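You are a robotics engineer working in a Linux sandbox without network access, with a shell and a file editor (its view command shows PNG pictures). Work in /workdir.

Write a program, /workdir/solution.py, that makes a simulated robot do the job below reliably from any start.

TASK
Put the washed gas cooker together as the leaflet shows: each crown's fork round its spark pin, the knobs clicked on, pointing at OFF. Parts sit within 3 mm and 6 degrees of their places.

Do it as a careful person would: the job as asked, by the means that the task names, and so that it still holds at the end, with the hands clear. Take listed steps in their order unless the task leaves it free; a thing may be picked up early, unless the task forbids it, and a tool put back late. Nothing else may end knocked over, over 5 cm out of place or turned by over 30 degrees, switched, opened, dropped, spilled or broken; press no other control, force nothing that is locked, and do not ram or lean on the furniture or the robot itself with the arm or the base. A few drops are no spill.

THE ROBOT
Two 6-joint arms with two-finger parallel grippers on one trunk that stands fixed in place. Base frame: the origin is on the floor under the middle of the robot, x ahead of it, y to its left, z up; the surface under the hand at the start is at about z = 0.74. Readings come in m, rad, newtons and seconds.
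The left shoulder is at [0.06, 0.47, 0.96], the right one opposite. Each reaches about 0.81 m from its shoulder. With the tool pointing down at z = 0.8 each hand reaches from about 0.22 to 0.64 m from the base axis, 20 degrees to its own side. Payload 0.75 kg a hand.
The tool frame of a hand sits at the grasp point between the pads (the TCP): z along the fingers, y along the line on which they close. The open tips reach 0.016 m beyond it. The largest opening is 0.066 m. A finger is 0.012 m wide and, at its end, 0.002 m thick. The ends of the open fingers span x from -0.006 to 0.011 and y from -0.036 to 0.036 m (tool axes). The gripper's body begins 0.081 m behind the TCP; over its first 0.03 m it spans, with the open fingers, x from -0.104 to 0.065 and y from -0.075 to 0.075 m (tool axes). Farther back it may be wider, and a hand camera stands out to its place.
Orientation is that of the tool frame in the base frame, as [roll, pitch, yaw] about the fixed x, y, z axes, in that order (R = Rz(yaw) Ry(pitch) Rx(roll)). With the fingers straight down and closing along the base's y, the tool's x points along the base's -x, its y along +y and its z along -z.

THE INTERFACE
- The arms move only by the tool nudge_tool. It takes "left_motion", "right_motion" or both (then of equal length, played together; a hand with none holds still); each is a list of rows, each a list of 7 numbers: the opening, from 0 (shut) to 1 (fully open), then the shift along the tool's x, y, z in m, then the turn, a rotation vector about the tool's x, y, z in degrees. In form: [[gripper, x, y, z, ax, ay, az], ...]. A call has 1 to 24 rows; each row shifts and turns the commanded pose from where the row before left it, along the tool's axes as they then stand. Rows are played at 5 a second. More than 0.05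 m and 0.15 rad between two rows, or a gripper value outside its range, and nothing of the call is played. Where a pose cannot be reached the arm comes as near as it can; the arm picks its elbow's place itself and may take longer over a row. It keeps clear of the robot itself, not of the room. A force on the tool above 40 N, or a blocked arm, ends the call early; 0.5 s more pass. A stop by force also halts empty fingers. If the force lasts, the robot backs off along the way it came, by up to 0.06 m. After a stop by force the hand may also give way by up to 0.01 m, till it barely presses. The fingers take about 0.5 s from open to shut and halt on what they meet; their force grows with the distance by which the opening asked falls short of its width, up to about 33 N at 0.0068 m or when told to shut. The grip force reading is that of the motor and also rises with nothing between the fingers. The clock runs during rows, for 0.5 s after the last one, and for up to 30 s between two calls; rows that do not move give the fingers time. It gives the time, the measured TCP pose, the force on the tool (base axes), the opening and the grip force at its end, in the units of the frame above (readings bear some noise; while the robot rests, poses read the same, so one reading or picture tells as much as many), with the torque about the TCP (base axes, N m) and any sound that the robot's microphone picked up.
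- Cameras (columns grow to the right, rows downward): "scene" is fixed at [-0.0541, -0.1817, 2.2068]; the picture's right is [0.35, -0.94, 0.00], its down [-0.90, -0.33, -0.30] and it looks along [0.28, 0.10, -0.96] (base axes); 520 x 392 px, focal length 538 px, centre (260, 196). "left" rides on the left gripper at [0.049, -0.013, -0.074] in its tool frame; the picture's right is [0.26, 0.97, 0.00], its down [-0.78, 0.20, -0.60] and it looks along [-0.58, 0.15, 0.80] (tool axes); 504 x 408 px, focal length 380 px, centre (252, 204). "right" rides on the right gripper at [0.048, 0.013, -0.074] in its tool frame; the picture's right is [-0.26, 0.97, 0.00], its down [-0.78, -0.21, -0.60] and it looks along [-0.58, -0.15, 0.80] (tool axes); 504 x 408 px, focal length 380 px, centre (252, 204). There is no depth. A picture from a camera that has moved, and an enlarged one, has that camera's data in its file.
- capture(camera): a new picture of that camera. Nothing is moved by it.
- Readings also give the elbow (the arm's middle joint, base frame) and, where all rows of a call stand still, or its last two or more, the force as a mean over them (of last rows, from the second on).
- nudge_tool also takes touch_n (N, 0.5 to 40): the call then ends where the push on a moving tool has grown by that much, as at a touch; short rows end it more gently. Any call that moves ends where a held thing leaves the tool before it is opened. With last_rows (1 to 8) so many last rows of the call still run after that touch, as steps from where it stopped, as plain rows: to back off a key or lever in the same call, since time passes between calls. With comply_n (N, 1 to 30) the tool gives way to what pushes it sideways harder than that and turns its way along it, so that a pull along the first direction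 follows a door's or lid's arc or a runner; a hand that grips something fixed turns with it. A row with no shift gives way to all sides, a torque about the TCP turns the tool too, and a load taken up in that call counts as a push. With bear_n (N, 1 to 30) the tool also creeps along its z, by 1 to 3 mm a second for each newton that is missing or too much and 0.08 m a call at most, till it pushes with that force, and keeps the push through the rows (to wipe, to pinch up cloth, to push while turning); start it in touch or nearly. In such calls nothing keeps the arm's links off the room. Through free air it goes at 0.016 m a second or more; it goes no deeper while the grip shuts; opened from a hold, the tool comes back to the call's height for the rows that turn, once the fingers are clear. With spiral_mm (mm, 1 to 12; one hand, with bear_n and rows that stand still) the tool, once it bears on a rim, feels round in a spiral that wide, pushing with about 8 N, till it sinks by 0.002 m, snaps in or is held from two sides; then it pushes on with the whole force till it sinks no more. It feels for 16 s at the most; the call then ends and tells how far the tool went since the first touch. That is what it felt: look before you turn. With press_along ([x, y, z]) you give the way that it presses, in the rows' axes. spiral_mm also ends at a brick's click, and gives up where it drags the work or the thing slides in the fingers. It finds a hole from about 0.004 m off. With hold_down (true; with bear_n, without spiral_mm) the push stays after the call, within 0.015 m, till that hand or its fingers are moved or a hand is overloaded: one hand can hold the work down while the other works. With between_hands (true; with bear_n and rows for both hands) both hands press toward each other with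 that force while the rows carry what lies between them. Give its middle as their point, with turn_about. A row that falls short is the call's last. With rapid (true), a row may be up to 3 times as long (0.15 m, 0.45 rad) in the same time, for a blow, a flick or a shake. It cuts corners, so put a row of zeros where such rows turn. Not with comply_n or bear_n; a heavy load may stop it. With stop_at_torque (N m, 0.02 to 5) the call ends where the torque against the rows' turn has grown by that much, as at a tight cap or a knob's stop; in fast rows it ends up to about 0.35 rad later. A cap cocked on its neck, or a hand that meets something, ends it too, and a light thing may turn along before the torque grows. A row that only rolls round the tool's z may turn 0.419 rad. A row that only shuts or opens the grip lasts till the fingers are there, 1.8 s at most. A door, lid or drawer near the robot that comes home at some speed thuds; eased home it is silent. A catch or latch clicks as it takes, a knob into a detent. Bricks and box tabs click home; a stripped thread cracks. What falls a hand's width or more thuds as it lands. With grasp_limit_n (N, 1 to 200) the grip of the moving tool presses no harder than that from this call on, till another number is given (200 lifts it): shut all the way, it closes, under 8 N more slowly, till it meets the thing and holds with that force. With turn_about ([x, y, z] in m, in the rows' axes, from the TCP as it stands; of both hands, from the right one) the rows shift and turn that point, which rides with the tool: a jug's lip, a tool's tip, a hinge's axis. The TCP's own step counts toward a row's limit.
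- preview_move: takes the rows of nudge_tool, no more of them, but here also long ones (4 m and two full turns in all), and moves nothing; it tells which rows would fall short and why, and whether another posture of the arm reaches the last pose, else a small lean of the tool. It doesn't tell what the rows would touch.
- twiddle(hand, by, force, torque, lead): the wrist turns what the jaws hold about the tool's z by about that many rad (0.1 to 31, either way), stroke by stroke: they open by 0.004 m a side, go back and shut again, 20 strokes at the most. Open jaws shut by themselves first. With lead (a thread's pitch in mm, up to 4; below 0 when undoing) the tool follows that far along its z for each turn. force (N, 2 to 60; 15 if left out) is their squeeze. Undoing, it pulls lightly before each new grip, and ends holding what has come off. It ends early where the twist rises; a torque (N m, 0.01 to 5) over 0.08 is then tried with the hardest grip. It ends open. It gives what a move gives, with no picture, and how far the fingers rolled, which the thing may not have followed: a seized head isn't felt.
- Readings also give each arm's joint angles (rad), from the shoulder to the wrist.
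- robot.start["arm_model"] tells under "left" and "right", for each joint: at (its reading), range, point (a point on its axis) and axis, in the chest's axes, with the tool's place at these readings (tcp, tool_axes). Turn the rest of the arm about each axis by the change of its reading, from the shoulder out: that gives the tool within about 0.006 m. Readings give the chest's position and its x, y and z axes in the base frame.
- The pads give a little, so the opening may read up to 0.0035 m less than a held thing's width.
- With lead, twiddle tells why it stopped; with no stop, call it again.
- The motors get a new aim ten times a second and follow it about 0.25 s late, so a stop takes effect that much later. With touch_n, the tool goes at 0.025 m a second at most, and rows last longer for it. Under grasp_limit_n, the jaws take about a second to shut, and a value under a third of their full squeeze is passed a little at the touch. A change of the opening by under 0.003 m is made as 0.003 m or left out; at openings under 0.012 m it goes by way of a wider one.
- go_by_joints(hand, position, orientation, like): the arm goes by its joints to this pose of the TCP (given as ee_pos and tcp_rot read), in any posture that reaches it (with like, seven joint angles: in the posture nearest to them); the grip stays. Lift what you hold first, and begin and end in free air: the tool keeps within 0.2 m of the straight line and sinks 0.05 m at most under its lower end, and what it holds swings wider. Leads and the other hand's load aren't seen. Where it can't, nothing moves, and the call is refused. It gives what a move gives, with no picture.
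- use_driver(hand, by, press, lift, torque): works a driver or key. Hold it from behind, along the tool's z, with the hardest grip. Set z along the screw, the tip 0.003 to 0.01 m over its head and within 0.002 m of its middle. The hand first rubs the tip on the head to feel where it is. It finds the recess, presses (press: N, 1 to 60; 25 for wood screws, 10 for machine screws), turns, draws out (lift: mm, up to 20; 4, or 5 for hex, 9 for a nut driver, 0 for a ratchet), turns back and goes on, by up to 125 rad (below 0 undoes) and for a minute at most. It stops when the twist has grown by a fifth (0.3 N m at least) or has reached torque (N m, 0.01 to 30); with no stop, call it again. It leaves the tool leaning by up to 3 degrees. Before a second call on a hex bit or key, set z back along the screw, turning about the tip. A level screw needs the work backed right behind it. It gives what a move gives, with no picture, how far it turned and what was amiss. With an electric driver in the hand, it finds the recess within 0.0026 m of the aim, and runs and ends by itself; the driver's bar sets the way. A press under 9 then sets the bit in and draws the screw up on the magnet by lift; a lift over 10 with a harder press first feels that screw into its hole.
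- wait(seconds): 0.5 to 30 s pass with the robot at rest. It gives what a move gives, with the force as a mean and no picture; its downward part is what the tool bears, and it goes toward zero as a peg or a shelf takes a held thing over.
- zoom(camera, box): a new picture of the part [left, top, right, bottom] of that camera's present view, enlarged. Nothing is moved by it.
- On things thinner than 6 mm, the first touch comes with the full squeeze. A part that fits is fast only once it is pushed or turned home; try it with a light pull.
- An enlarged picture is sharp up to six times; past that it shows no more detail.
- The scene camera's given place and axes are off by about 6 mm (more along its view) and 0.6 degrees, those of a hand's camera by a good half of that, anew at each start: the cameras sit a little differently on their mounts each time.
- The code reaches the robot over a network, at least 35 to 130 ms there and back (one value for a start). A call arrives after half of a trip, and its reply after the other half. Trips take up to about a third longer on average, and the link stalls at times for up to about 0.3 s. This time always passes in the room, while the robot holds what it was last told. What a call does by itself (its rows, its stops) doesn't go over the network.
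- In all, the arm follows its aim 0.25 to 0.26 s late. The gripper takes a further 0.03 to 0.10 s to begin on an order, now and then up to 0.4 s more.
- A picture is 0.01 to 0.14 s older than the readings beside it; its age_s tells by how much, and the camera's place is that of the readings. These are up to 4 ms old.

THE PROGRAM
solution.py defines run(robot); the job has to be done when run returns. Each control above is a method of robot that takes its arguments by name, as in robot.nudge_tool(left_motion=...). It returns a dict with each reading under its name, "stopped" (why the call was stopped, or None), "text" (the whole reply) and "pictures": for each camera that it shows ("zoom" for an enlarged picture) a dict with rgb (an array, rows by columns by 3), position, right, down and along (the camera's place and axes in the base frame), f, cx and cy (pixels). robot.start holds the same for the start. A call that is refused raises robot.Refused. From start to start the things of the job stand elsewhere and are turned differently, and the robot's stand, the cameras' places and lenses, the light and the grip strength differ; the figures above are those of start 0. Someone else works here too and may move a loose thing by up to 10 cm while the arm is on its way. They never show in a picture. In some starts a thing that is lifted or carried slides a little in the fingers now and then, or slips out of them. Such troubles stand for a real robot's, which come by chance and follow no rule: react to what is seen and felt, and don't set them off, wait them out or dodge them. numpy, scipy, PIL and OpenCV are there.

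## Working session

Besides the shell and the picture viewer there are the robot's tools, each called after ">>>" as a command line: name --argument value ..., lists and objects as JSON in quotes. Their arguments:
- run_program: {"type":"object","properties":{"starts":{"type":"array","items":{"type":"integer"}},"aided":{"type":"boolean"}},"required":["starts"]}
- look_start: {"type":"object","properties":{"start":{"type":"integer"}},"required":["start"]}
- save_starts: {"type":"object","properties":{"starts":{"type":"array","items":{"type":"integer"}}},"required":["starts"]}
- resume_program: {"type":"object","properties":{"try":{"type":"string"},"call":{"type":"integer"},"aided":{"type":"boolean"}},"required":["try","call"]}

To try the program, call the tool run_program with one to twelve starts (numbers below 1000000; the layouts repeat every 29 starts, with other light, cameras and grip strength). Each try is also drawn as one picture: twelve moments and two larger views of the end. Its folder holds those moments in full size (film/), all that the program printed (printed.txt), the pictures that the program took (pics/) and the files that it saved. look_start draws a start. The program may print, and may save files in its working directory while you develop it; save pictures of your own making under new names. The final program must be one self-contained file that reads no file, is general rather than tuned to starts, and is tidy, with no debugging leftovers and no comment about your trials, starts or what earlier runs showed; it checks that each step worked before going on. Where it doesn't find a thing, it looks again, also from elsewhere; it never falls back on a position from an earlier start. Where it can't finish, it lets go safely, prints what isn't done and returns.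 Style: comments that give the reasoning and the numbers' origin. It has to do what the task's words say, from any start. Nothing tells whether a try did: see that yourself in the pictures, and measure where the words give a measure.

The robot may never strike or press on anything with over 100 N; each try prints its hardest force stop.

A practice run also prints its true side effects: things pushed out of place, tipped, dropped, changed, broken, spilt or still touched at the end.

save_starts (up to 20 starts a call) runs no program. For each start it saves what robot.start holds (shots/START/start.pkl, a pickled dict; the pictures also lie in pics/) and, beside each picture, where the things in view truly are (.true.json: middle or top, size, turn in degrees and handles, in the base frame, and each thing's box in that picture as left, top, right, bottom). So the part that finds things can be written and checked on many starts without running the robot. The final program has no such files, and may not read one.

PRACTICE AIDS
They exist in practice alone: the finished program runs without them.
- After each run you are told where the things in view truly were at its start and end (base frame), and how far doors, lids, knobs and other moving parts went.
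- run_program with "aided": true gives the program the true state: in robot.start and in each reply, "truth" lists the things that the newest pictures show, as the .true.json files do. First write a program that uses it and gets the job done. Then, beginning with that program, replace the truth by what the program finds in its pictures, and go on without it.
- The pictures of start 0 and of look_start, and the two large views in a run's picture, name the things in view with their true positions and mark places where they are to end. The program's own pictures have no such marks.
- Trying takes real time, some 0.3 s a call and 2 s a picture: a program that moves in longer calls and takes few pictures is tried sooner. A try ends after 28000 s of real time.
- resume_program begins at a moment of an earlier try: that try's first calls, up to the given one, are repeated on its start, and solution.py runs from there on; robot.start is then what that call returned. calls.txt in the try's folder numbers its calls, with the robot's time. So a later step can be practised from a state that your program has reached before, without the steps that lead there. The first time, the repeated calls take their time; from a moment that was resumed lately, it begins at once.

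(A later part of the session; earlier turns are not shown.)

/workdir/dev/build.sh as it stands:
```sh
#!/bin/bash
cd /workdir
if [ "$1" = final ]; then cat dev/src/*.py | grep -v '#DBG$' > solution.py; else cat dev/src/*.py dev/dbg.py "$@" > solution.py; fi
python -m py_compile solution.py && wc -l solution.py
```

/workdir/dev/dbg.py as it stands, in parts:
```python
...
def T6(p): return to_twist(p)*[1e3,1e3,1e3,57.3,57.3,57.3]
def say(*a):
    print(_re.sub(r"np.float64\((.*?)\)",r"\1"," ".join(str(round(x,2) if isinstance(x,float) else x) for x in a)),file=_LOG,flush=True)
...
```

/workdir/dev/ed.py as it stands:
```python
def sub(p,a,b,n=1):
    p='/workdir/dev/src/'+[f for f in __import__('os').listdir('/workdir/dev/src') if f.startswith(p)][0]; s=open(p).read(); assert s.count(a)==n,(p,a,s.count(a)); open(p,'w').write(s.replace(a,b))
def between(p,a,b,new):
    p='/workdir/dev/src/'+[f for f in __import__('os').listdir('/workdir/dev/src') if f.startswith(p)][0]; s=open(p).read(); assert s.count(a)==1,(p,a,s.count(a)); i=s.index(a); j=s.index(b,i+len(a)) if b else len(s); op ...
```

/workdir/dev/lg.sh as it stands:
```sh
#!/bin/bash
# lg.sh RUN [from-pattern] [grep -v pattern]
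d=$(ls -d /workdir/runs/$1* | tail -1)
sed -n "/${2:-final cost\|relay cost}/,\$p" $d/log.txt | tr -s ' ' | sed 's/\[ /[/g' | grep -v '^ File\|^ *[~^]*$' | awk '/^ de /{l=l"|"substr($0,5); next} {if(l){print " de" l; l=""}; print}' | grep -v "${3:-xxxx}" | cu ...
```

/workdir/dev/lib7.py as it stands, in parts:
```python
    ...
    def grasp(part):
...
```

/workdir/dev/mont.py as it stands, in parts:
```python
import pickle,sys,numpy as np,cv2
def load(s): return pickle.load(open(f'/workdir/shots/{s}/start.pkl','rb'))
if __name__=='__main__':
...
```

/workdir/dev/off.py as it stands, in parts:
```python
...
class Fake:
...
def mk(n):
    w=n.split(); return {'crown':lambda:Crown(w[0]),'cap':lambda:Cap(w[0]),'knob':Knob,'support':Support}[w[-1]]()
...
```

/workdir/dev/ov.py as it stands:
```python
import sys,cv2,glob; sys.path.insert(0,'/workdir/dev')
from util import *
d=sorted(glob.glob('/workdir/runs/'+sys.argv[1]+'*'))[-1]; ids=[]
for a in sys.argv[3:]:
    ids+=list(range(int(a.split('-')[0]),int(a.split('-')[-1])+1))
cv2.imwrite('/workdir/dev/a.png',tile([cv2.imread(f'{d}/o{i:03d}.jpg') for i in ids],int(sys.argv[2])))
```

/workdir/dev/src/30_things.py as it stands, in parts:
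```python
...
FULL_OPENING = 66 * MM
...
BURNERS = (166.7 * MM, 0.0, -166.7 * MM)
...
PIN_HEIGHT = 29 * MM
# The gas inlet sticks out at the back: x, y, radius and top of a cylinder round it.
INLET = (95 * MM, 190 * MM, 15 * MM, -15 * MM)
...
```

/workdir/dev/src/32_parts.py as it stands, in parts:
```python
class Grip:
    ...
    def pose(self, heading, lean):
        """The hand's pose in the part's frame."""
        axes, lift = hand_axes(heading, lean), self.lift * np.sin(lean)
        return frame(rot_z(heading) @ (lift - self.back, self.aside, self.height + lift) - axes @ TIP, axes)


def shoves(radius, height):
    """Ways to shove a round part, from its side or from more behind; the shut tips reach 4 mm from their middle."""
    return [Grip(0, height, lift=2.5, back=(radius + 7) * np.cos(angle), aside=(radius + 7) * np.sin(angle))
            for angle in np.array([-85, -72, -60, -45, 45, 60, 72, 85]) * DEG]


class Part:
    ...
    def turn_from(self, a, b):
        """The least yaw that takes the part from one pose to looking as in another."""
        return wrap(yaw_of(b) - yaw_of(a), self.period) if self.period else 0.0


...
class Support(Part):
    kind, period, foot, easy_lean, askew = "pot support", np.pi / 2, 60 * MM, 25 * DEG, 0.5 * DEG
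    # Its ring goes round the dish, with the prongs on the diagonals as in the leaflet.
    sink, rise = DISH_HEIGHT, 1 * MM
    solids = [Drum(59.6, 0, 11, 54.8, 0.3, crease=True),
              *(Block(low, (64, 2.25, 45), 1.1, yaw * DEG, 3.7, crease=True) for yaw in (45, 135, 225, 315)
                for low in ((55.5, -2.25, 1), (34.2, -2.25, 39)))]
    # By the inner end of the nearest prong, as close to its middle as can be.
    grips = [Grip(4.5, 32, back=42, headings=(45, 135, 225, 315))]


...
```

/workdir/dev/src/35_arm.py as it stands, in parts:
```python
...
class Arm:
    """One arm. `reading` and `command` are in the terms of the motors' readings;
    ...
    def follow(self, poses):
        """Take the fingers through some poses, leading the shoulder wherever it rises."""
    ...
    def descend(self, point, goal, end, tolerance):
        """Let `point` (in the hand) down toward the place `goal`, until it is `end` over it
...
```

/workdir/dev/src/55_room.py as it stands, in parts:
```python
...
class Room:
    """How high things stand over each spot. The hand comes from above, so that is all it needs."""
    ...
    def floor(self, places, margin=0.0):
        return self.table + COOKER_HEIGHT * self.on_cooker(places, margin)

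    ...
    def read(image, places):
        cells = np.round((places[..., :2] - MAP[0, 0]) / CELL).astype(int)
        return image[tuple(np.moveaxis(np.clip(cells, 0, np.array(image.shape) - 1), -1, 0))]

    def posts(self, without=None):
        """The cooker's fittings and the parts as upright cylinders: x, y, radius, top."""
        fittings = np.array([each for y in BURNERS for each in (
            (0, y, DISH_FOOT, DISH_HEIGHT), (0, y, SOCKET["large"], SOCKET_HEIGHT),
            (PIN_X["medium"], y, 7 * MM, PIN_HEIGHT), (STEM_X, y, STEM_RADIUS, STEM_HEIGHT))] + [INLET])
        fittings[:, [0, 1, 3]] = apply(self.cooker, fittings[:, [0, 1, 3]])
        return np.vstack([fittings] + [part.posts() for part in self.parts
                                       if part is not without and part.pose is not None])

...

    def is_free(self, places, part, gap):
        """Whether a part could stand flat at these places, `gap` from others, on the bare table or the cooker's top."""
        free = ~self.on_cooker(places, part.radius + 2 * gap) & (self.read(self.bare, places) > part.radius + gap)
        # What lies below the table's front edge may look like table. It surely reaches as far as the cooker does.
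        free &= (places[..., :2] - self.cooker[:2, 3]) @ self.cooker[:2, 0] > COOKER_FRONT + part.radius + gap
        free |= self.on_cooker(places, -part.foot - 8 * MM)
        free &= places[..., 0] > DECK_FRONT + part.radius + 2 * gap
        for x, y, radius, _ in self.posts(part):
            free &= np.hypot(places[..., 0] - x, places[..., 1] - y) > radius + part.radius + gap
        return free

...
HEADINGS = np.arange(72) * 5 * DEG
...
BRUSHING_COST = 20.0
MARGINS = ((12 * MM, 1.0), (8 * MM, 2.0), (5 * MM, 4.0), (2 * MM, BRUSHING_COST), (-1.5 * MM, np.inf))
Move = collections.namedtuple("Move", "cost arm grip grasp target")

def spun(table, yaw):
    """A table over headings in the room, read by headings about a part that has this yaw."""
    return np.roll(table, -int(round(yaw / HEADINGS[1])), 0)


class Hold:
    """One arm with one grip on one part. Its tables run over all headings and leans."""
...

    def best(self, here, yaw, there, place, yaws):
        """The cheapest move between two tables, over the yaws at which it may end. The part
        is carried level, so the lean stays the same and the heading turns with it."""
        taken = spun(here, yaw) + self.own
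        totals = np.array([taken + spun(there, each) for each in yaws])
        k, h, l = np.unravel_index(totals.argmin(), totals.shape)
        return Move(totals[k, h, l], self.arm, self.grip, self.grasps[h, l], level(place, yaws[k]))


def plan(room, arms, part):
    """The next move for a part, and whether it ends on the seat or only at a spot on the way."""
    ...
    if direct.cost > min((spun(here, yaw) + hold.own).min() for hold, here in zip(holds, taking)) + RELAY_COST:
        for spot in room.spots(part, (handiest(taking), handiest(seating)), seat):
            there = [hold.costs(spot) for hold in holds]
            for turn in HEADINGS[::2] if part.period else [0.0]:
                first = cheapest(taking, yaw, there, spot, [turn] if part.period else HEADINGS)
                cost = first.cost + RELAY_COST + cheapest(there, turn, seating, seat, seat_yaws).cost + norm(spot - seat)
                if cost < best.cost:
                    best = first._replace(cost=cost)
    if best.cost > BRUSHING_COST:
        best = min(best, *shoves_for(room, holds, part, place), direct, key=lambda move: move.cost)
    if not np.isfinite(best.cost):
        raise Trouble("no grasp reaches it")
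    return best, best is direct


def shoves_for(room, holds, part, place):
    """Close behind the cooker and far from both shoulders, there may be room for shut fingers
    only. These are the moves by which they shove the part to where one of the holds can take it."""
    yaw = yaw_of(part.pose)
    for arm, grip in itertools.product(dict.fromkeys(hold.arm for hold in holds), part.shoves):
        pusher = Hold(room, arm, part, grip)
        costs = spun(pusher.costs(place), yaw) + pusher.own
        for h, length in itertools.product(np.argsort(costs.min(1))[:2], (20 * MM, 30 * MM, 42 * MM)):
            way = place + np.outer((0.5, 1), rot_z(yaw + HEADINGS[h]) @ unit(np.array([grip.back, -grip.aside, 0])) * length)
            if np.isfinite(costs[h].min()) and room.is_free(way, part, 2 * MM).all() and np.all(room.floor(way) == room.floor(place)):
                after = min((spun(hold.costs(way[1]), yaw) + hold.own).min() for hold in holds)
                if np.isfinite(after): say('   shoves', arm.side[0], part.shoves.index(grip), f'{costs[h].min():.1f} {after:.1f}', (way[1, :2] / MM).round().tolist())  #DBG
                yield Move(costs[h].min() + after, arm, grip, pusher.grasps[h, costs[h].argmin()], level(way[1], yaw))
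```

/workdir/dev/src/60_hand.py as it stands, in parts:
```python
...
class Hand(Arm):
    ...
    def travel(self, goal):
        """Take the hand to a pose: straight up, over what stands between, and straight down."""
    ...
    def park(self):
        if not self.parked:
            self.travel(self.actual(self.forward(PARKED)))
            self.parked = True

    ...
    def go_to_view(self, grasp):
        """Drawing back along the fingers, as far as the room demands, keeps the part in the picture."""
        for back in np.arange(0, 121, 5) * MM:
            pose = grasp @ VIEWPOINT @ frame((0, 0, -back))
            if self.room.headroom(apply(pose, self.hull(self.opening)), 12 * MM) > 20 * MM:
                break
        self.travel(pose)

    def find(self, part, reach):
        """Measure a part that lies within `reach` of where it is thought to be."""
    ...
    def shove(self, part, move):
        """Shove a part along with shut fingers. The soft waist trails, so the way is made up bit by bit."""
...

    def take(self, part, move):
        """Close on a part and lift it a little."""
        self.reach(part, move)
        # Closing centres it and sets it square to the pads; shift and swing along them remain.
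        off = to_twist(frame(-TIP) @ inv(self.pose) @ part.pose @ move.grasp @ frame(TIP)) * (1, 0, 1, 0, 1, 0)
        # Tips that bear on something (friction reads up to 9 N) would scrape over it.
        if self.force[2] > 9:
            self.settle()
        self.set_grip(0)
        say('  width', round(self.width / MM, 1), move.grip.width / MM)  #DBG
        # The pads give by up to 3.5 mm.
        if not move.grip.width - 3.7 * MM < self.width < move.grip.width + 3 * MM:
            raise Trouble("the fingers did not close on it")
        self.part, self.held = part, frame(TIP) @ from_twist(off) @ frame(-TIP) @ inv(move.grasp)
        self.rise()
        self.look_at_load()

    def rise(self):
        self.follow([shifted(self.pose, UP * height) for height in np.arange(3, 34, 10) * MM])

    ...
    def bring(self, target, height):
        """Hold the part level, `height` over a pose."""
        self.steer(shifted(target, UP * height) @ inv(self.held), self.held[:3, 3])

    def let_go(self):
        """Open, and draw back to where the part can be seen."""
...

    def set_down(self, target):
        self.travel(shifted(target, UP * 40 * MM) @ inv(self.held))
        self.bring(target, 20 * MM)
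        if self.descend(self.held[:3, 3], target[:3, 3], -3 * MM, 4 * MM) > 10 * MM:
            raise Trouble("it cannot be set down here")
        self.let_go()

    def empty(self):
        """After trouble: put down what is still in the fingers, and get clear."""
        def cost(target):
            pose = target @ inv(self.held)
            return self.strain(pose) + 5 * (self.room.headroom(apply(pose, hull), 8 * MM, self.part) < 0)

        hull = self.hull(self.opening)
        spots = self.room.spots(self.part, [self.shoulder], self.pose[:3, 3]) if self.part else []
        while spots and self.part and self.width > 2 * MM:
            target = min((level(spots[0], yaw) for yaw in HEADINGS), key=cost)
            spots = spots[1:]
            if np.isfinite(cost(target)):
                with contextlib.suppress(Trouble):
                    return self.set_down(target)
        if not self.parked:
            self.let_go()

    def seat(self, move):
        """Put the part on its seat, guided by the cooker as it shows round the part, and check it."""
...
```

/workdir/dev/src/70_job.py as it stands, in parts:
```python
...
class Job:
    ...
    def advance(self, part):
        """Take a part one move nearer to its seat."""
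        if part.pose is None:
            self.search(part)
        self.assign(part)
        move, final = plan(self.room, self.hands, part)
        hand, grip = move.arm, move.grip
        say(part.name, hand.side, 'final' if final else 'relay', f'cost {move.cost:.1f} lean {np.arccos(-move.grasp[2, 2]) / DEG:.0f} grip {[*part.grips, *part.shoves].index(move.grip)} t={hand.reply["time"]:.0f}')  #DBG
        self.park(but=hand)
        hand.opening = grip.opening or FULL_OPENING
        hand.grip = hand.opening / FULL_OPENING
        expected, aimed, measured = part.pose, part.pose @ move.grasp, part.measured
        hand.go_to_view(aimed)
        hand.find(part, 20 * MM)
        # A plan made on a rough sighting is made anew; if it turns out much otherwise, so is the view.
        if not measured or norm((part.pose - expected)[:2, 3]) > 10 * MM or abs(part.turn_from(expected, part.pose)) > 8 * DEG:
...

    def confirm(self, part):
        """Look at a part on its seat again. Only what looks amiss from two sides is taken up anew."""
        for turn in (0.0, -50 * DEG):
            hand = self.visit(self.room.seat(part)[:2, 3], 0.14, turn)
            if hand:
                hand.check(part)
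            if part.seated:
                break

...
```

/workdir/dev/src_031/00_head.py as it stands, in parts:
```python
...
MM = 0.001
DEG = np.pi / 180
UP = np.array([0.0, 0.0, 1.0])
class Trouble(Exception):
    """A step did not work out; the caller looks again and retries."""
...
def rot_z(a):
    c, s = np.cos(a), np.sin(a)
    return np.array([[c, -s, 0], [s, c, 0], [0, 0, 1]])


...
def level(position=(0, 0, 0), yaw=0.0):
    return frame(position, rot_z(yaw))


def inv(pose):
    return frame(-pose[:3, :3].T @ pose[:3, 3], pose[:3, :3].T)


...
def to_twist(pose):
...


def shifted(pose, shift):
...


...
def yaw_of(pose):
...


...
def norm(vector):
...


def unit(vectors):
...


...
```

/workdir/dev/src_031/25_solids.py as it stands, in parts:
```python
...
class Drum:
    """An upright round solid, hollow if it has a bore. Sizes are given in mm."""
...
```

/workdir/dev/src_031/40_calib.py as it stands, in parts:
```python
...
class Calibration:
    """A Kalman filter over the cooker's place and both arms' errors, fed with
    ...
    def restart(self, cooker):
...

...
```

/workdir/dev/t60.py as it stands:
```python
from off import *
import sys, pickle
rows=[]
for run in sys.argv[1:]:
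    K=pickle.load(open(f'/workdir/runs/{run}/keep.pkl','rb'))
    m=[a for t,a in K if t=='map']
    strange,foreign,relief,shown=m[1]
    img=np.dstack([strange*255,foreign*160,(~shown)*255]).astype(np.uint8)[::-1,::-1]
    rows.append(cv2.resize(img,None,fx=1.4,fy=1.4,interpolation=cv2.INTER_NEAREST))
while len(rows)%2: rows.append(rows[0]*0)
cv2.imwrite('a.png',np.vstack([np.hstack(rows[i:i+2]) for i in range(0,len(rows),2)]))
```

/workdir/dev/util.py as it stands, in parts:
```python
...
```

```bash
cd /workdir/dev; cp -r src src_037; python - <<'EOF'
from ed import *
sub('55','''    def posts(self, without=None):''','''    def posts(self, *without):''')
sub('55','''                                       if part is not without and part.pose is not None])''','''                                       if part not in without and part.pose is not None])''')
sub('55','''    def is_free(self, places, part, gap):''','''    def is_free(self, places, part, gap, without=None):''')
sub('55','''        for x, y, radius, _ in self.posts(part):''','''        for x, y, radius, _ in self.posts(part, without):''')
sub('55','''"cost arm grip grasp target")''','''"cost arm part grip grasp target")''')
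sub('55','''Move(totals[k, h, l], self.arm, self.grip,''','''Move(totals[k, h, l], self.arm, self.part, self.grip,''')
sub('55','''    def best(self, here, yaw,''','''    def least(self, place, yaw):
        """The cost of the cheapest grasp, were the part to lie so."""
        return (spun(self.costs(place), yaw) + self.own).min()

    def best(self, here, yaw,''')
between('55','''    if best.cost > BRUSHING_COST:''',None,'''    if best.cost > BRUSHING_COST:
        best = min(best, *shoves_for(room, holds, part, place), key=lambda move: move.cost)
    if best.cost > BRUSHING_COST:
        best = min(best, *rakes_for(room, holds, part, place), key=lambda move: move.cost)
    if not np.isfinite(best.cost):
        raise Trouble("no grasp reaches it")
    return best, best is direct


def shoves_for(room, holds, part, place):
    """Close behind the cooker and far from both shoulders, there may be room for shut fingers
    only. These are the moves by which they shove the part to where one of the holds can take it."""
    yaw = yaw_of(part.pose)
    for arm, grip in itertools.product(dict.fromkeys(hold.arm for hold in holds), part.shoves):
        pusher = Hold(room, arm, part, grip)
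        costs = spun(pusher.costs(place), yaw) + pusher.own
        for h, length in itertools.product(np.argsort(costs.min(1))[:2], (20 * MM, 30 * MM, 42 * MM)):
            way = place + np.outer((0.5, 1), rot_z(yaw + HEADINGS[h]) @ unit(np.array([grip.back, -grip.aside, 0])) * length)
            if np.isfinite(costs[h].min()) and room.is_free(way, part, 2 * MM).all() and np.all(room.floor(way) == room.floor(place)):
                after = min(hold.least(way[1], yaw) for hold in holds)
                if np.isfinite(after): say('   shoves', arm.side[0], part.shoves.index(grip), f'{costs[h].min():.1f} {after:.1f}', (way[1, :2] / MM).round().tolist())  #DBG
                yield Move(costs[h].min() + after, arm, part, grip, pusher.grasps[h, costs[h].argmin()], level(way[1], yaw))


def rakes_for(room, holds, part, place):
    """A pot support lengthens the hand's reach by 5 cm. These are the moves that put its ring
    round a part, with the place to which the ring then draws that part."""
    arm = min((hold.arm for hold in holds), key=lambda arm: norm(arm.shoulder - place))
    for tool in room.parts:
        if not isinstance(tool, Support) or isinstance(part, Support) or tool.pose is None or tool.seated:
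            continue
        hold = Hold(room, arm, tool, tool.grips[0])
        taking = hold.costs(tool.pose[:3, 3])
        for turn, length in itertools.product(np.arange(-75, 76, 25) * DEG, (30 * MM, 60 * MM)):
            inward = rot_z(turn) @ unit((arm.shoulder - place) * (1, 1, 0))
            # The ring comes down 10 mm clear of the part.
            way = place + np.outer(np.linspace(-10 * MM, length, 4) + RING_BORE - part.radius, inward)
            if np.isfinite(taking.min()) and room.is_free(way, tool, 2 * MM, part).all():
                move = hold.best(taking, yaw_of(tool.pose), hold.costs(way[0]) + hold.costs(way[-1]), way[0], HEADINGS)
                after = min(each.least(place + length * inward, yaw_of(part.pose)) for each in holds)
                say('   rakes', room.parts.index(tool), round(turn / DEG), length, f'{move.cost:.1f} {after:.1f}')  #DBG
                yield move._replace(cost=move.cost + after, draw=(way[-1] - way[0], length * inward))


''')
sub('55','''"cost arm part grip grasp target")''','''"cost arm part grip grasp target draw", defaults=[None])''')
sub('32','''    solids = [Drum(59.6, 0, 11, 54.8, 0.3, crease=True),''','''    solids = [Drum(59.6, 0, 11, RING_BORE / MM, 0.3, crease=True),''')
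sub('30','''# The gas inlet''','''RING_BORE = 54.8 * MM
# The gas inlet''')
EOF
tail -5 src/55_room.py; head -5 src/60_hand.py
cat > t63.py <<'EOF'
from off import *
import json,re
src=''.join(open(f).read() for f in sorted(glob.glob('/workdir/dev/src/55*.py'))); say=print if len(sys.argv)>5 else lambda *a:0; exec(src)
s=int(sys.argv[1]); name=sys.argv[2]; xy=[float(x) for x in sys.argv[3:5]]
th={}
for c in ['scene','left','right']:
    for t in json.load(open(f'/workdir/shots/{s}/pics/000_{c}.true.json'))['things']: th[(t['name'],tuple(t['centre']))]=t
rob=Fake(pickle.load(open(f'/workdir/shots/{s}/start.pkl','rb'))); arms=[Arm(rob,x) for x in('left','right')]; cal=Calibration(arms); parts=[]
for t in th.values():
    if 'cooker' in t['name']: cal.restart(level(t['centre'][:2]+[.798],(t['yaw']+90)*DEG)@level([.0125,0,0]))
    elif 'leaf' not in t['name']:
        p=mk(t['name']); p.pose=level(t['centre'][:2]+[.74],(t['yaw']+90)*DEG); parts.append(p)
room=Room(cal,parts); room.bare[:]=1
p=[q for q in parts if q.name==name][0]
for q in parts:
    if q.size: q.home=level([0,BURNERS[['large','small','medium'].index(q.size)],q.rise])
    if q.kind=='crown' and p.kind=='cap': q.pose=room.seat(q)
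if xy[0]: p.pose[:2,3]=xy
t0=time.time(); m,fin=plan(room,arms,p); print(m.cost,m.part.name,m.arm.side,np.arccos(-m.grasp[2,2])/DEG,m.target[:3,3],m.draw,time.time()-t0)
EOF
python t63.py 1 'large cap' .793 -.344 v; python t63.py 13 'small cap' 0 0 v;  python t63.py 28 'medium cap' 0 0
```

```text
                after = min(each.least(place + length * inward, yaw_of(part.pose)) for each in holds)
                say('   rakes', room.parts.index(tool), round(turn / DEG), length, f'{move.cost:.1f} {after:.1f}')  #DBG
                yield move._replace(cost=move.cost + after, draw=(way[-1] - way[0], length * inward))


# ---------------------------------------------------------------- taking and putting

# On its way the hand trails and cuts corners by up to 2 cm. Carrying no higher keeps a fall short.
CLEARANCE, BERTH = 35 * MM, 30 * MM
# From here in the grasp's frame the camera sees a part whole, beyond the fingertips.
   rakes 8 -75 0.03 5.4 inf
   rakes 8 -75 0.06 5.3 6.3
   rakes 8 -50 0.03 4.6 5.1
   rakes 8 -50 0.06 4.6 2.5
   rakes 8 -25 0.03 4.3 3.7
   rakes 8 -25 0.06 4.3 1.7
   rakes 8 0 0.03 4.2 3.2
   rakes 8 0 0.06 4.2 1.5
   rakes 8 25 0.03 4.3 3.7
   rakes 8 25 0.06 4.3 1.7
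   rakes 8 50 0.03 4.6 5.1
   rakes 8 50 0.06 4.6 2.5
   rakes 8 75 0.03 5.4 inf
   rakes 8 75 0.06 5.3 6.3
5.76368046058644 pot support right 29.99999999999999 [ 0.7779 -0.3466  0.74  ] (array([-0.069 , -0.0118,  0.    ]), array([-0.0591, -0.0102,  0.    ])) 2.3151514530181885
   shoves l 0 33.7 11.4 [631.0, 43.0]
   shoves l 0 33.7 11.6 [641.0, 42.0]
   shoves l 0 33.7 33.4 [653.0, 42.0]
   shoves l 1 12.9 11.8 [630.0, 38.0]
   shoves l 1 12.9 12.4 [640.0, 36.0]
   shoves l 2 12.6 13.2 [629.0, 34.0]
   shoves l 2 12.6 32.5 [638.0, 30.0]
   shoves l 3 7.0 31.7 [626.0, 30.0]
   shoves l 3 7.0 33.2 [634.0, 23.0]
   shoves l 3 30.8 31.7 [627.0, 31.0]
   shoves l 3 30.8 33.2 [635.0, 25.0]
   rakes 2 -75 0.03 3.5 8.0
   rakes 2 -75 0.06 3.4 3.0
   rakes 5 -75 0.03 3.3 8.0
   rakes 5 -75 0.06 3.2 3.0
6.125239893121021 pot support left 19.999999999999993 [0.62   0.0645 0.74  ] (array([0.0271, 0.0645, 0.    ]), array([0.0232, 0.0553, 0.    ])) 3.3343193531036377
9.896101644206976 medium cap left 42.50000000000001 [ 0.6172 -0.025   0.74  ] None 6.415517568588257
```

```bash
cd /workdir/dev; python - <<'EOF'
from ed import *
sub('55','''            # The ring comes down 10 mm clear of the part.
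            way = place + np.outer(np.linspace(-10 * MM, length, 4)''','''            # The ring comes down clear of the part by twice what the fixed camera may err.
            way = place + np.outer(np.linspace(-13 * MM, length, 4)''')
sub('60','''    def take(self, part, move):''','''    def rake(self, part, move):
        """Put the held ring round a part, draw it along just over the table, and put the ring away."""
        stroke, shift = move.draw
        self.lower(move.target, 2 * MM)
        self.follow([shifted(self.pose, stroke * share) for share in np.linspace(0, 1, 9)[1:]])
        say('  raked', T6(inv(shifted(move.target, stroke)) @ self.pose @ self.held), self.force)  #DBG
        part.pose, part.measured = shifted(part.pose, shift), False
        self.rise()
        self.empty()

    def take(self, part, move):''')
between('60','''    def set_down(self, target):''','''    def empty(self):''','''    def lower(self, target, end):
        """Take the part to a pose, and down until it is `end` over it or touches."""
        self.travel(shifted(target, UP * 40 * MM) @ inv(self.held))
        self.bring(target, 20 * MM)
        if self.descend(self.held[:3, 3], target[:3, 3], end, 4 * MM) > 10 * MM:
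            raise Trouble("it cannot be set down here")

    def set_down(self, target):
        self.lower(target, -3 * MM)
        self.let_go()

''')
between('70','''        hand, grip = move.arm, move.grip
''','''    def confirm(self, part):''','''        hand, thing, grip = move.arm, move.part, move.grip
        say(part.name, hand.side, 'final' if final else 'relay', f'cost {move.cost:.1f} lean {np.arccos(-move.grasp[2, 2]) / DEG:.0f} grip {[*thing.grips, *thing.shoves].index(move.grip)} t={hand.reply["time"]:.0f}', 'RAKE' * (thing is not part))  #DBG
        self.park(but=hand)
        hand.opening = grip.opening or FULL_OPENING
        hand.grip = hand.opening / FULL_OPENING
        expected, aimed, measured = thing.pose, thing.pose @ move.grasp, thing.measured
        hand.go_to_view(aimed)
        hand.find(thing, 20 * MM)
        # A plan made on a rough sighting is made anew; if it turns out much otherwise, so is the view.
        if not measured or norm((thing.pose - expected)[:2, 3]) > 10 * MM or abs(thing.turn_from(expected, thing.pose)) > 8 * DEG:
            move, final = plan(self.room, self.hands, part)
            change = to_twist(inv(aimed) @ move.part.pose @ move.grasp)
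            say('  anew', move.arm.side, final, f'cost {move.cost:.1f} lean {np.arccos(-move.grasp[2, 2]) / DEG:.0f}', norm(change[3:]) / DEG)  #DBG
            if move.arm is not hand or move.grip is not grip or norm(change[:3]) > 12 * MM or norm(change[3:]) > 16 * DEG:
                return
        if grip in part.shoves:
            hand.shove(part, move)
            hand.find(part, 20 * MM)
            return
        hand.take(thing, move)
        if thing is not part:
            hand.rake(part, move)
        elif not final:
            hand.set_down(move.target)
            hand.find(part, 12 * MM)
        else:
            hand.seat(move)
            if not part.seated:
                self.confirm(part)

''')
EOF
cd ..; dev/build.sh
```

```text
1962 solution.py
```

>>> run_program --starts '[59,13,42,68,57,71]' --aided true

```text
start 59: the program ran to its end; ended at 1090 s after 798 calls; force stops 1, the hardest at 40 N; side effects: none; picture: runs/038_start59/film.png
truly, at the start (base frame, m): table-top gas cooker middle [0.37, -0.018, 0.781], turned -93.0 degrees; large flame crown middle [0.574, -0.151, 0.75], turned -59.0 degrees; large flame cap middle [0.714, -0.284, 0.746], turned -112.0 degrees; round pot support middle [0.35, 0.492, 0.763], turned 119.0 degrees; small flame crown middle [0.651, 0.249, 0.75], turned -37.0 degrees; small flame cap middle [0.634, -0.061, 0.746], turned -121.0 degrees; round pot support middle [0.559, 0.396, 0.763], turned -24.0 degrees; medium flame crown middle [0.549, 0.027, 0.75], turned -99.0 degrees; medium flame cap middle [0.65, 0.137, 0.746], turned 116.0 degrees; round pot support middle [0.4, -0.366, 0.763], turned 1.0 degrees; gas knob middle [0.551, -0.322, 0.753], turned 130.0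 degrees; gas knob middle [0.59, -0.417, 0.753], turned -112.0 degrees; gas knob middle [0.583, -0.237, 0.753], turned -23.0 degrees
truly, at the end (base frame, m): table-top gas cooker middle [0.37, -0.018, 0.781], turned -93.0 degrees; large flame crown middle [0.395, 0.146, 0.815], turned -92.0 degrees; large flame cap middle [0.388, 0.147, 0.826], turned -51.0 degrees; round pot support middle [0.39, 0.147, 0.821], turned -3.0 degrees; small flame crown middle [0.388, -0.018, 0.815], turned -97.0 degrees; small flame cap middle [0.383, -0.018, 0.826], turned -124.0 degrees; round pot support middle [0.383, -0.019, 0.821], turned -93.0 degrees; medium flame crown middle [0.38, -0.184, 0.815], turned -92.0 degrees; medium flame cap middle [0.374, -0.184, 0.826], turned 57.0 degrees; round pot support middle [0.374, -0.182, 0.821], turned 87.0 degrees; gas knob middle [0.278, -0.014, 0.813], turned -94.0 degrees; gas knob middle [0.271, -0.179, 0.813], turned -94.0 degrees; gas knob middle [0.286, 0.151, 0.813], turned -94.0 degrees
medium crown: the right arm stopped: stopped in row 4 (right hand): the held thing left the tool; the commanded pose is now the measured one
knob: the right arm stopped: stopped in row 1 (right hand): the force on the tool passed its limit at 40 N (the readings are from after the stop); the commanded pose is now the measured one

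start 13: the program ran to its end; ended at 1089 s after 777 calls; force stops 0; side effects: none; picture: runs/038_start13/film.png
truly, at the start (base frame, m): table-top gas cooker middle [0.447, 0.064, 0.781], turned -91.0 degrees; large flame crown middle [0.656, -0.063, 0.75], turned 11.0 degrees; large flame cap middle [0.747, -0.281, 0.746], turned 126.0 degrees; round pot support middle [0.439, 0.464, 0.763], turned 92.0 degrees; small flame crown middle [0.621, 0.353, 0.75], turned -57.0 degrees; small flame cap middle [0.611, 0.043, 0.746], turned -101.0 degrees; round pot support middle [0.623, 0.497, 0.763], turned 153.0 degrees; medium flame crown middle [0.688, 0.126, 0.75], turned -29.0 degrees; medium flame cap middle [0.629, -0.275, 0.746], turned 55.0 degrees; round pot support middle [0.401, -0.298, 0.763], turned -7.0 degrees; gas knob middle [0.512, -0.265, 0.753], turned 162.0 degrees; gas knob middle [0.516, -0.341, 0.753], turned -102.0 degrees; gas knob middle [0.627, -0.189, 0.753], turned 47.0 degrees
truly, at the end (base frame, m): table-top gas cooker middle [0.447, 0.064, 0.781], turned -91.0 degrees; large flame crown middle [0.466, 0.229, 0.815], turned -90.0 degrees; large flame cap middle [0.461, 0.229, 0.826], turned -170.0 degrees; round pot support middle [0.459, 0.229, 0.821], turned 0.0 degrees; small flame crown middle [0.464, 0.063, 0.815], turned -86.0 degrees; small flame cap middle [0.459, 0.063, 0.826], turned -83.0 degrees; round pot support middle [0.46, 0.064, 0.821], turned 89.0 degrees; medium flame cap middle [0.458, -0.101, 0.826], turned 73.0 degrees; round pot support middle [0.456, -0.102, 0.821], turned -1.0 degrees; gas knob middle [0.356, 0.23, 0.813], turned -89.0 degrees; gas knob middle [0.353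, -0.1, 0.813], turned -90.0 degrees; gas knob middle [0.355, 0.065, 0.813], turned -91.0 degrees
knob: the fingers did not close on it

start 42: the program ran to its end; ended at 1067 s after 771 calls; force stops 0; side effects: none; picture: runs/038_start42/film.png
truly, at the start (base frame, m): table-top gas cooker middle [0.447, 0.064, 0.781], turned -91.0 degrees; large flame crown middle [0.656, -0.063, 0.75], turned 11.0 degrees; large flame cap middle [0.747, -0.281, 0.746], turned 126.0 degrees; round pot support middle [0.439, 0.464, 0.763], turned 92.0 degrees; small flame crown middle [0.621, 0.353, 0.75], turned -57.0 degrees; small flame cap middle [0.611, 0.043, 0.746], turned -101.0 degrees; round pot support middle [0.623, 0.497, 0.763], turned 153.0 degrees; medium flame crown middle [0.688, 0.126, 0.75], turned -29.0 degrees; medium flame cap middle [0.629, -0.275, 0.746], turned 55.0 degrees; round pot support middle [0.401, -0.298, 0.763], turned -7.0 degrees; gas knob middle [0.512, -0.265, 0.753], turned 162.0 degrees; gas knob middle [0.516, -0.341, 0.753], turned -102.0 degrees; gas knob middle [0.627, -0.189, 0.753], turned 47.0 degrees
truly, at the end (base frame, m): table-top gas cooker middle [0.447, 0.064, 0.781], turned -91.0 degrees; large flame crown middle [0.466, 0.228, 0.815], turned -90.0 degrees; large flame cap middle [0.461, 0.228, 0.826], turned -171.0 degrees; round pot support middle [0.46, 0.228, 0.821], turned -1.0 degrees; small flame crown middle [0.464, 0.064, 0.815], turned -95.0 degrees; small flame cap middle [0.458, 0.065, 0.826], turned -74.0 degrees; round pot support middle [0.459, 0.064, 0.821], turned 89.0 degrees; medium flame crown middle [0.463, -0.102, 0.815], turned -92.0 degrees; medium flame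 cap middle [0.457, -0.102, 0.826], turned 73.0 degrees; round pot support middle [0.457, -0.101, 0.821], turned -1.0 degrees; gas knob middle [0.355, 0.065, 0.813], turned -92.0 degrees; gas knob middle [0.353, -0.1, 0.813], turned -90.0 degrees; gas knob middle [0.356, 0.23, 0.813], turned -92.0 degrees
medium crown: the fingers did not close on it

start 68: the program ran to its end; ended at 1038 s after 709 calls; force stops 1, the hardest at 40 N; side effects: none; picture: runs/038_start68/film.png
truly, at the start (base frame, m): table-top gas cooker middle [0.381, -0.032, 0.781], turned -88.0 degrees; large flame crown middle [0.591, -0.16, 0.75], turned -63.0 degrees; large flame cap middle [0.638, -0.055, 0.746], turned -178.0 degrees; round pot support middle [0.442, 0.32, 0.763], turned -97.0 degrees; small flame crown middle [0.588, 0.182, 0.75], turned 111.0 degrees; small flame cap middle [0.627, -0.256, 0.746], turned -159.0 degrees; round pot support middle [0.636, 0.296, 0.763], turned -101.0 degrees; medium flame crown middle [0.597, 0.062, 0.75], turned 139.0 degrees; medium flame cap middle [0.562, -0.035, 0.746], turned -81.0 degrees; round pot support middle [0.308, -0.42, 0.763], turned 45.0 degrees; gas knob middle [0.453, -0.361, 0.753], turned 28.0 degrees; gas knob middle [0.447, -0.438, 0.753], turned 7.0 degrees; gas knob middle [0.558, -0.342, 0.753], turned 131.0 degrees
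truly, at the end (base frame, m): table-top gas cooker middle [0.381, -0.032, 0.781], turned -88.0 degrees; large flame crown middle [0.394, 0.133, 0.815], turned -89.0 degrees; large flame cap middle [0.389, 0.134, 0.826], turned -150.0 degrees; round pot support middle [0.388, 0.132, 0.821], turned -88.0 degrees; small flame crown middle [0.399, -0.032, 0.815], turned -89.0 degrees; small flame cap middle [0.395, -0.031, 0.826], turned -133.0 degrees; round pot support middle [0.394, -0.031, 0.821], turned -88.0 degrees; medium flame crown middle [0.405, -0.196, 0.815], turned -87.0 degrees; medium flame cap middle [0.399, -0.197, 0.826], turned -90.0 degrees; round pot support middle [0.398, -0.196, 0.821], turned 92.0 degrees; gas knob middle [0.289, -0.035, 0.813], turned -90.0 degrees; gas knob middle [0.295, -0.2, 0.813], turned -90.0 degrees; gas knob middle [0.284, 0.13, 0.813], turned -90.0 degrees
medium cap: the right arm stopped: stopped in row 1 (right hand): the force on the tool passed its limit at 40 N (the readings are from after the stop); the commanded pose is now the measured one

start 57: the program ran to its end; ended at 239 s after 153 calls; force stops 0; side effects: none; picture: runs/038_start57/film.png
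truly, at the start (base frame, m): table-top gas cooker middle [0.419, 0.0, 0.781], turned -89.0 degrees; large flame crown middle [0.683, -0.08, 0.75], turned -20.0 degrees; large flame cap middle [0.683, -0.31, 0.746], turned -161.0 degrees; round pot support middle [0.437, 0.364, 0.763], turned -112.0 degrees; small flame crown middle [0.682, 0.248, 0.75], turned -145.0 degrees; small flame cap middle [0.592, -0.084, 0.746], turned -36.0 degrees; round pot support middle [0.642, 0.375, 0.763], turned -17.0 degrees; medium flame crown middle [0.65, 0.093, 0.75], turned -101.0 degrees; medium flame cap middle [0.585, 0.002, 0.746], turned -90.0 degrees; round pot support middle [0.355, -0.364, 0.763], turned 63.0 degrees; gas knob middle [0.628, -0.404, 0.753], turned 31.0 degrees; gas knob middle [0.482, -0.374, 0.753], turned -104.0 degrees; gas knob middle [0.589, -0.251, 0.753], turned -149.0 degrees
truly, at the end (base frame, m): table-top gas cooker middle [0.419, 0.0, 0.781], turned -89.0 degrees; large flame crown middle [0.706, -0.038, 0.751], turned -20.0 degrees; large flame cap middle [0.683, -0.31, 0.746], turned -161.0 degrees; round pot support middle [0.437, 0.364, 0.763], turned -112.0 degrees; small flame crown middle [0.437, 0.0, 0.815], turned -88.0 degrees; small flame cap middle [0.592, -0.084, 0.746], turned -36.0 degrees; round pot support middle [0.642, 0.375, 0.763], turned -17.0 degrees; medium flame crown middle [0.439, -0.164, 0.815], turned -89.0 degrees; medium flame cap middle [0.585, 0.002, 0.746], turned -90.0 degrees; round pot support middle [0.355, -0.364, 0.763], turned 63.0 degrees; gas knob middle [0.628, -0.404, 0.753], turned 31.0 degrees; gas knob middle [0.482, -0.374, 0.753], turned -104.0 degrees; leaflet middle [0.863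, -0.06, 0.873], turned -92.0 degrees
 self.advance(part)
    ~~~~~~~~~~~~^^^^^^
  File "solution.py", line 1832, in advance
    move, final = plan(self.room, self.hands, part)
                  ~~~~^^^^^^^^^^^^^^^^^^^^^^^^^^^^^
  File "solution.py", line 1329, in plan
    best = min(best, *rakes_for(room, holds, part, place), key=lambda move: move.cost)
  File "solution.py", line 1329, in <lambda>
    best = min(best, *rakes_for(room, holds, part, place), key=lambda move: move.cost)
                                                                            ^^^^^^^^^
AttributeError: 'numpy.float64' object has no attribute 'cost'

start 71: the program ran to its end; ended at 1038 s after 762 calls; force stops 0; side effects: none; picture: runs/038_start71/film.png
truly, at the start (base frame, m): table-top gas cooker middle [0.447, 0.064, 0.781], turned -91.0 degrees; large flame crown middle [0.656, -0.063, 0.75], turned 11.0 degrees; large flame cap middle [0.747, -0.281, 0.746], turned 126.0 degrees; round pot support middle [0.439, 0.464, 0.763], turned 92.0 degrees; small flame crown middle [0.621, 0.353, 0.75], turned -57.0 degrees; small flame cap middle [0.611, 0.043, 0.746], turned -101.0 degrees; round pot support middle [0.623, 0.497, 0.763], turned 153.0 degrees; medium flame crown middle [0.688, 0.126, 0.75], turned -29.0 degrees; medium flame cap middle [0.629, -0.275, 0.746], turned 55.0 degrees; round pot support middle [0.401, -0.298, 0.763], turned -7.0 degrees; gas knob middle [0.512, -0.265, 0.753], turned 162.0 degrees; gas knob middle [0.516, -0.341, 0.753], turned -102.0 degrees; gas knob middle [0.627, -0.189, 0.753], turned 47.0 degrees
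truly, at the end (base frame, m): table-top gas cooker middle [0.447, 0.064, 0.781], turned -91.0 degrees; large flame crown middle [0.466, 0.228, 0.815], turned -92.0 degrees; large flame cap middle [0.461, 0.228, 0.826], turned -151.0 degrees; round pot support middle [0.459, 0.229, 0.821], turned -1.0 degrees; small flame crown middle [0.464, 0.063, 0.815], turned -89.0 degrees; small flame cap middle [0.459, 0.063, 0.826], turned -78.0 degrees; round pot support middle [0.458, 0.065, 0.821], turned 90.0 degrees; medium flame cap middle [0.457, -0.103, 0.826], turned 73.0 degrees; round pot support middle [0.457, -0.1, 0.821], turned 0.0 degrees; gas knob middle [0.356, 0.23, 0.813], turned -91.0 degrees; gas knob middle [0.353, -0.1, 0.813], turned -90.0 degrees; gas knob middle [0.355, 0.065, 0.813], turned -91.0 degrees
```

```bash
cd /workdir/dev; python - <<'EOF'
from ed import *
between('55','''    if best.cost > BRUSHING_COST:''','''    if not np.isfinite(best.cost):''','''    for moves in (shoves_for, rakes_for):
        if best.cost > BRUSHING_COST:
            best = min([best, *moves(room, holds, part, place)], key=lambda move: move.cost)
''')
EOF
./lg.sh 038_start57 '^large crown' 'blob' 330 | head -30; for s in 59 13 42 71; do echo == $s; grep -A40 RAKE ../runs/038_start$s/log.txt | grep "RAKE\|raked\|anew\|find\|held\|relay" | tr -s ' ' | head -9 | cut -c1-130; done
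```

```text
large crown right relay cost 13.0 lean 48 grip 1 t=230 
 [33/c153] find large crown share 0.64 hits 213 [22.6 2.5 -2.7 -0.2 0.3 -81.5]
Traceback (most recent call last):
AttributeError: 'numpy.float64' object has no attribute 'cost'
calls 153 real 297
== 59
== 13
small cap left relay cost 5.2 lean 25 grip 0 t=335 RAKE
 [50/c221] find pot support share 0.79 hits 233 [-4.5 1. -1.2 0.3 -0.4 -0.2]
 anew left False cost 5.2 lean 25 0.5
 [51/c233] held pot support share 0.67 hits 94 [-0.3 0.4 0.6 0.7 0.7 0. ]
 raked [-1.5 -0.7 0.9 0.4 0.7 0.2] [18.4 -8.1 -7.5]
== 42
small cap left relay cost 5.7 lean 25 grip 0 t=365 RAKE
 [52/c241] find pot support share 0.74 hits 257 [-6.9 0.8 -1.4 0.5 -0.1 -0.2]
 anew left False cost 5.7 lean 25 0.52
 [53/c252] held pot support share 0.65 hits 108 [-0.5 0.2 0.3 0.3 0.6 -0.1]
 raked [ 1.3 -1.9 0.7 0.1 0.2 0. ] [ 25.4 -11. -7.1]
 [54/c275] find small cap share 0.90 hits 72 [-3.3 -1.5 -3.2 -0.4 -0.6 -0. ]
== 71
small cap left relay cost 5.2 lean 25 grip 0 t=326 RAKE
 [50/c224] find pot support share 0.80 hits 205 [-6.8 0.8 -1.2 0.4 -0.3 -0.2]
 anew left False cost 5.3 lean 20 5.12
 [51/c235] held pot support share 0.77 hits 82 [-0.7 0.5 0.7 0.3 0.9 0.1]
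 raked [-2.4 0.5 1.1 0.3 0.8 -0.1] [ 25.4 -12.8 -7.4]
 [52/c257] find small cap share 0.91 hits 73 [-4.5 -1.1 -3.4 -0.4 -0.7 -0. ]
 anew left True cost 6.5 lean 32 1.81Traceback (most recent call last):
  File "<stdin>", line 2, in <module>
  File "/workdir/dev/ed.py", line 4, in between
    p='/workdir/dev/src/'+[f for f in __import__('os').listdir('/workdir/dev/src') if f.startswith(p)][0]; s=open(p).read(); assert s.count(a)==1,(p,a,s.count(a)); i=s.index(a); j=s.index(b,i+len(a)) if b else len(s); open(p,'w').write(s[:i]+new+s[j:])
                                                                                                                                    ^^^^^^^^^^^^^
AssertionError: ('/workdir/dev/src/55_room.py', '    if best.cost > BRUSHING_COST:', 2)
```

```bash
cd /workdir/dev; for s in 59 68; do echo == $s; grep -B16 -A2 "passed its limit at 40 N (the readings are from after the stop); the commanded pose is now the measured one [0-9]" ../runs/038_start$s/log.txt | tr -s ' ' | cut -c1-150; done; echo == 13; ./lg.sh 038_start13 '^knob' 'blob\|stir\|press' 260 | grep -B6 -A4 TROUBLE;  echo == 42; ./lg.sh 038_start42 '^medium crown' 'blob\|stir\|press' 260 | grep -B6 -A4 TROUBLE
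```

```text
== 59
 de [0.5 0.3 2.6] f2 
 mouth [ 0.5 0.3 15.6 -0.7 -0.8 0.1]
 stir [-1.7 -0.9 9.7 -1.4 -0.6 0.1] [ -5.5 -12.5 1.6]
 stir [-2.2 -0.9 4.8 -1.7 -0.4 0.1] [0.5 2.4 3. ]
 sink [-1.6 -1.2 1.6 -1.8 -0.5 0.1] [2.9 5. 3.9]
 press [1.6 3.7 2.2] [272.8 -18.8 798.6] 
 press [ 6.4 11.2 7.5] [272.8 -18.7 797.5] 
 press [ 6. 10.4 10.6] [272.6 -18.4 797. ] 
 press [10.7 18. 13.8] [272.6 -18.2 796.9] 
 press [ 9.3 16.1 16. ] [272.5 -18.2 796.8] 
 press [ 7.2 6.5 15.3] [272.3 -18.3 796.7] 
 press [10.8 15.6 20.4] [271.8 -17.9 796.5] 
 press [ 4.1 -1.2 19.4] [271.3 -18.1 796. ] 
 press [ 7.5 6.8 21.8] [270.4 -18.3 795. ] 
 press [12.6 14.5 27.9] [270.2 -18.3 794.7] 
 press [ 9.2 9.6 27.4] [269.9 -18.1 794.5] 
 STOP 660 stopped in row 1 (right hand): the force on the tool passed its limit at 40 N (the readings are from after the stop); the commanded pose is 
TROUBLE knob the right arm stopped: stopped in row 1 (right hand): the force on the tool passed its limit at 40 N (the readings are from after the sto
 de [ 0.1 -0.8 17.4] f4 e
== 68
 mouth [-0.4 -0.3 6.6 -0.3 0.6 -0. ]
 stir [ 1.2 -0.7 5. -0.4 0.9 -0.2] [1.2 2. 9.7]
 stir [ 0.8 -0.4 0. -0.4 1. -0.1] [1.7 2.3 5.8]
 end [ 0.8 -0.4 0. -0.4 1. -0.1]
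 opened [ 0.3 0.1 -0.2]
 [60/c299] check small cap share 0.90 hits 72 [ 0.2 -0.5 -0.5 -2. 0.6 -0. ]
 [61/c299] cooker share 0.75 hits 116 [ 0.5 0.7 0.3 -0.1 -0.3 0.1]
 OFF SEAT [ 0.8 -0.4 0. -2.9 1.3] 0.0
medium cap right final cost 3.6 lean 25 grip 0 t=466 
 [62/c301] find medium cap share 0.83 hits 64 [-3.4 1.2 -3.7 0.6 -0.6 -0. ]
 anew right True cost 3.6 lean 20 6.52
 de [-0.5 -0.6 19.8] f3 e
 de [ 4.9 5.5 16.7] f2 e
 de [ 1.9 2.8 10.6] f4 
 de [ 2. 2.8 13.6] f5 
 de [ 2. 3.4 10.5] f4 
 STOP 308 stopped in row 1 (right hand): the force on the tool passed its limit at 40 N (the readings are from after the stop); the commanded pose is 
TROUBLE medium cap the right arm stopped: stopped in row 1 (right hand): the force on the tool passed its limit at 40 N (the readings are from after t
 opened [-1. -0.8 -2.2]
== 13
knob right relay cost 2.5 lean 5 grip 0 t=729 
 [117/c526] find knob share 0.75 hits 137 [-1.8 -1. 0.8 -0. 0.4 0.8]
 anew right False cost 2.5 lean 5 0.9
 de|[3.4 1. 26.2] f6 e|[1.2 0.2 17.6] f3 e|[4. 1.4 13.5] f3 |[3.6 2.4 9.4] f4 |[3.5 2. 7.2] f4 |[1.5 0.9 1.9] f1 |[1.5 0.9 1.7] f3 |[0.6 1. -0.2] f4 
 at grasp [-1.3 -0.5 0.4 -0.8 0.6 -0.2] tip [0.6 1. -0.2] [-3.9 -1.1 4.2]
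 width 0.0 11.4
TROUBLE knob the fingers did not close on it
 opened [0. 0.2 0. ]
 [118/c543] seen knob share 0.75 hits 131 [2.2 0.1 0.1 0. 0. -107.9]
knob right relay cost 2.8 lean 5 grip 0 t=776 
 [119/c547] find knob share 0.76 hits 139 [-3.7 0.2 0.6 -0.2 -0.4 -1.4]
== 42
medium crown left relay cost 12.3 lean 43 grip 2 t=146 
 [22/c87] find medium crown share 0.63 hits 257 [2.4 5.9 -0.6 0.2 -0.1 1. ]
 anew left False cost 11.3 lean 43 1.02
 de|[-0.2 0.4 18.9] f4 e|[3.3 -2.5 14.7] f5 |[3.6 -2.1 13.8] f4 |[2.9 -2.3 9.6] f4 |[2. -1.5 6.4] f4 |[0. -0.8 0.6] f5 
 at grasp [-1. -0.7 -0.1 0.1 1. 0. ] tip [0. -0.8 0.6] [-15.3 8.1 4.6]
 width 0.0 50.0
TROUBLE medium crown the fingers did not close on it
 opened [-0.5 0.2 -0.5]
 [23/c103] seen medium crown share 0.57 hits 238 [-2.8 -2.6 0.3 -0. -0.1 59. ]
medium crown left relay cost 8.0 lean 40 grip 1 t=177 
 [24/c107] find medium crown share 0.62 hits 235 [-4. 1.9 -0.1 0.4 -0.2 2. ]
```

```bash
cd /workdir/dev; python - <<'EOF'
from ed import *
sub('55','''    if best.cost > BRUSHING_COST:
        best = min(best, *shoves_for(room, holds, part, place), key=lambda move: move.cost)
    if best.cost > BRUSHING_COST:
        best = min(best, *rakes_for(room, holds, part, place), key=lambda move: move.cost)
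''','''    for moves in (shoves_for, rakes_for):
        if best.cost > BRUSHING_COST:
            best = min([best, *moves(room, holds, part, place)], key=lambda move: move.cost)
''')
EOF
python t63.py 28 'large crown' .711 -.036 v; python t60.py 038_start57; python ov.py 038_start57 1 33; cp a.png b.png; python t60.py 038_start57; python - <<'EOF'
import cv2,numpy as np
a=cv2.imread('a.png')[:,:630]; b=cv2.imread('b.png'); a=np.pad(a,((0,b.shape[0]-a.shape[0]),(0,0),(0,0))); cv2.imwrite('a.png',np.hstack([a,b]))
EOF
grep -A45 "STOP 660" ../runs/038_start59/log.txt | grep -v " de \|blob" | tr -s ' ' | cut -c1-120 | head -40; grep -A75 "STOP 660" ../runs/038_start59/log.txt | grep "press\|HEARD\|end"
```

```text
   rakes 8 -75 0.03 12.2 inf
   rakes 8 25 0.03 12.5 inf
   rakes 8 50 0.03 12.3 inf
   rakes 8 50 0.06 12.7 inf
   rakes 8 75 0.03 12.2 inf
   rakes 8 75 0.06 12.0 inf
 STOP 660 stopped in row 1 (right hand): the force on the tool passed its limit at 40 N (the readings are from after the
TROUBLE knob the right arm stopped: stopped in row 1 (right hand): the force on the tool passed its limit at 40 N (the r
 opened [ 0.2 -0.2 0.3]
 [136/c676] seen knob share 0.92 hits 166 [ 0.1 -3.1 0.2 0.1 -0. -112.2]
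knob left final cost 0.2 lean 5 grip 0 t=854 
 [137/c679] find knob share 0.84 hits 153 [-2.5 1.2 1.7 -0.4 0.3 -1.5]
 anew left True cost 0.5 lean 0 5.56
 at grasp [-0.9 -0.7 0.8 1.2 1.4 0. ] tip [-1.2 -0. -0.7] [-7.8 19.8 1.9]
 width 10.7 11.4
 [138/c691] held knob share 0.91 hits 99 [ 0. 0.2 -0.3 0.3 0.5 0.8]
 [139/c693] held knob share 0.88 hits 96 [-0.1 -0.1 0.4 -0.1 -0.1 0.1]
 [140/c693] cooker share 0.91 hits 31 [-0.2 -0.5 0.2 -0.1 -0.1 0. ]
 [141/c698] held knob share 0.91 hits 100 [-0. 0. 0.1 0.1 -0.1 0.1]
 [142/c698] cooker share 0.00 hits 0 [-0. 0. -0. -0. 0. 0.]
 hover [-0. -2.8 21.9 0.1 0.1 -0.2]
 mouth [ 0.7 -0.2 15.2 0.5 0.1 -0.1]
 stir [ 0.7 0.7 13.7 1. 0.3 -0.1] [ 0. -1.4 8.9]
 stir [ 0.1 0.4 7.8 1.1 0.6 -0.1] [ 0. -2.7 2.1]
 sink [-0.1 0.6 7.4 1.2 0.6 -0.1] [ 1.4 -3.2 3.9]
 sink [-0.4 0.4 2.9 1.1 0.6 -0.2] [ 0.9 -3.4 5.9]
 sink [-0.2 0.1 2.7 1. 0.5 -0.2] [ 3.9 -9.9 11.1]
 press [-5.1 8.9 0.1] [272.7 -15.8 800.4] 
 press [-0.8 0.8 9.1] [272.8 -15.7 800.2] 
  press [-5.1  8.9  0.1] [272.7 -15.8 800.4] 
  press [-0.8  0.8  9.1] [272.8 -15.7 800.2] 
  press [-3.4  5.5  9.9] [272.9 -15.7 800.2] 
  press [-1.  0. 15.] [272.9 -15.7 800. ] 
  press [ 0.8 -3.4 18.4] [272.9 -15.5 799.9] 
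   HEARD 713 'snap'
  press [  5.6 -13.9  21.8] [272.3 -15.5 799.1] snap
  end [-0.7  0.5  1.9  1.1  0.2 -0.3]Traceback (most recent call last):
  File "/workdir/dev/t63.py", line 19, in <module>
    t0=time.time(); m,fin=plan(room,arms,p); print(m.cost,m.part.name,m.arm.side,np.arccos(-m.grasp[2,2])/DEG,m.target[:3,3],m.draw,time.time()-t0)
                          ~~~~^^^^^^^^^^^^^
  File "<string>", line 184, in plan
off.Trouble: no grasp reaches it
```

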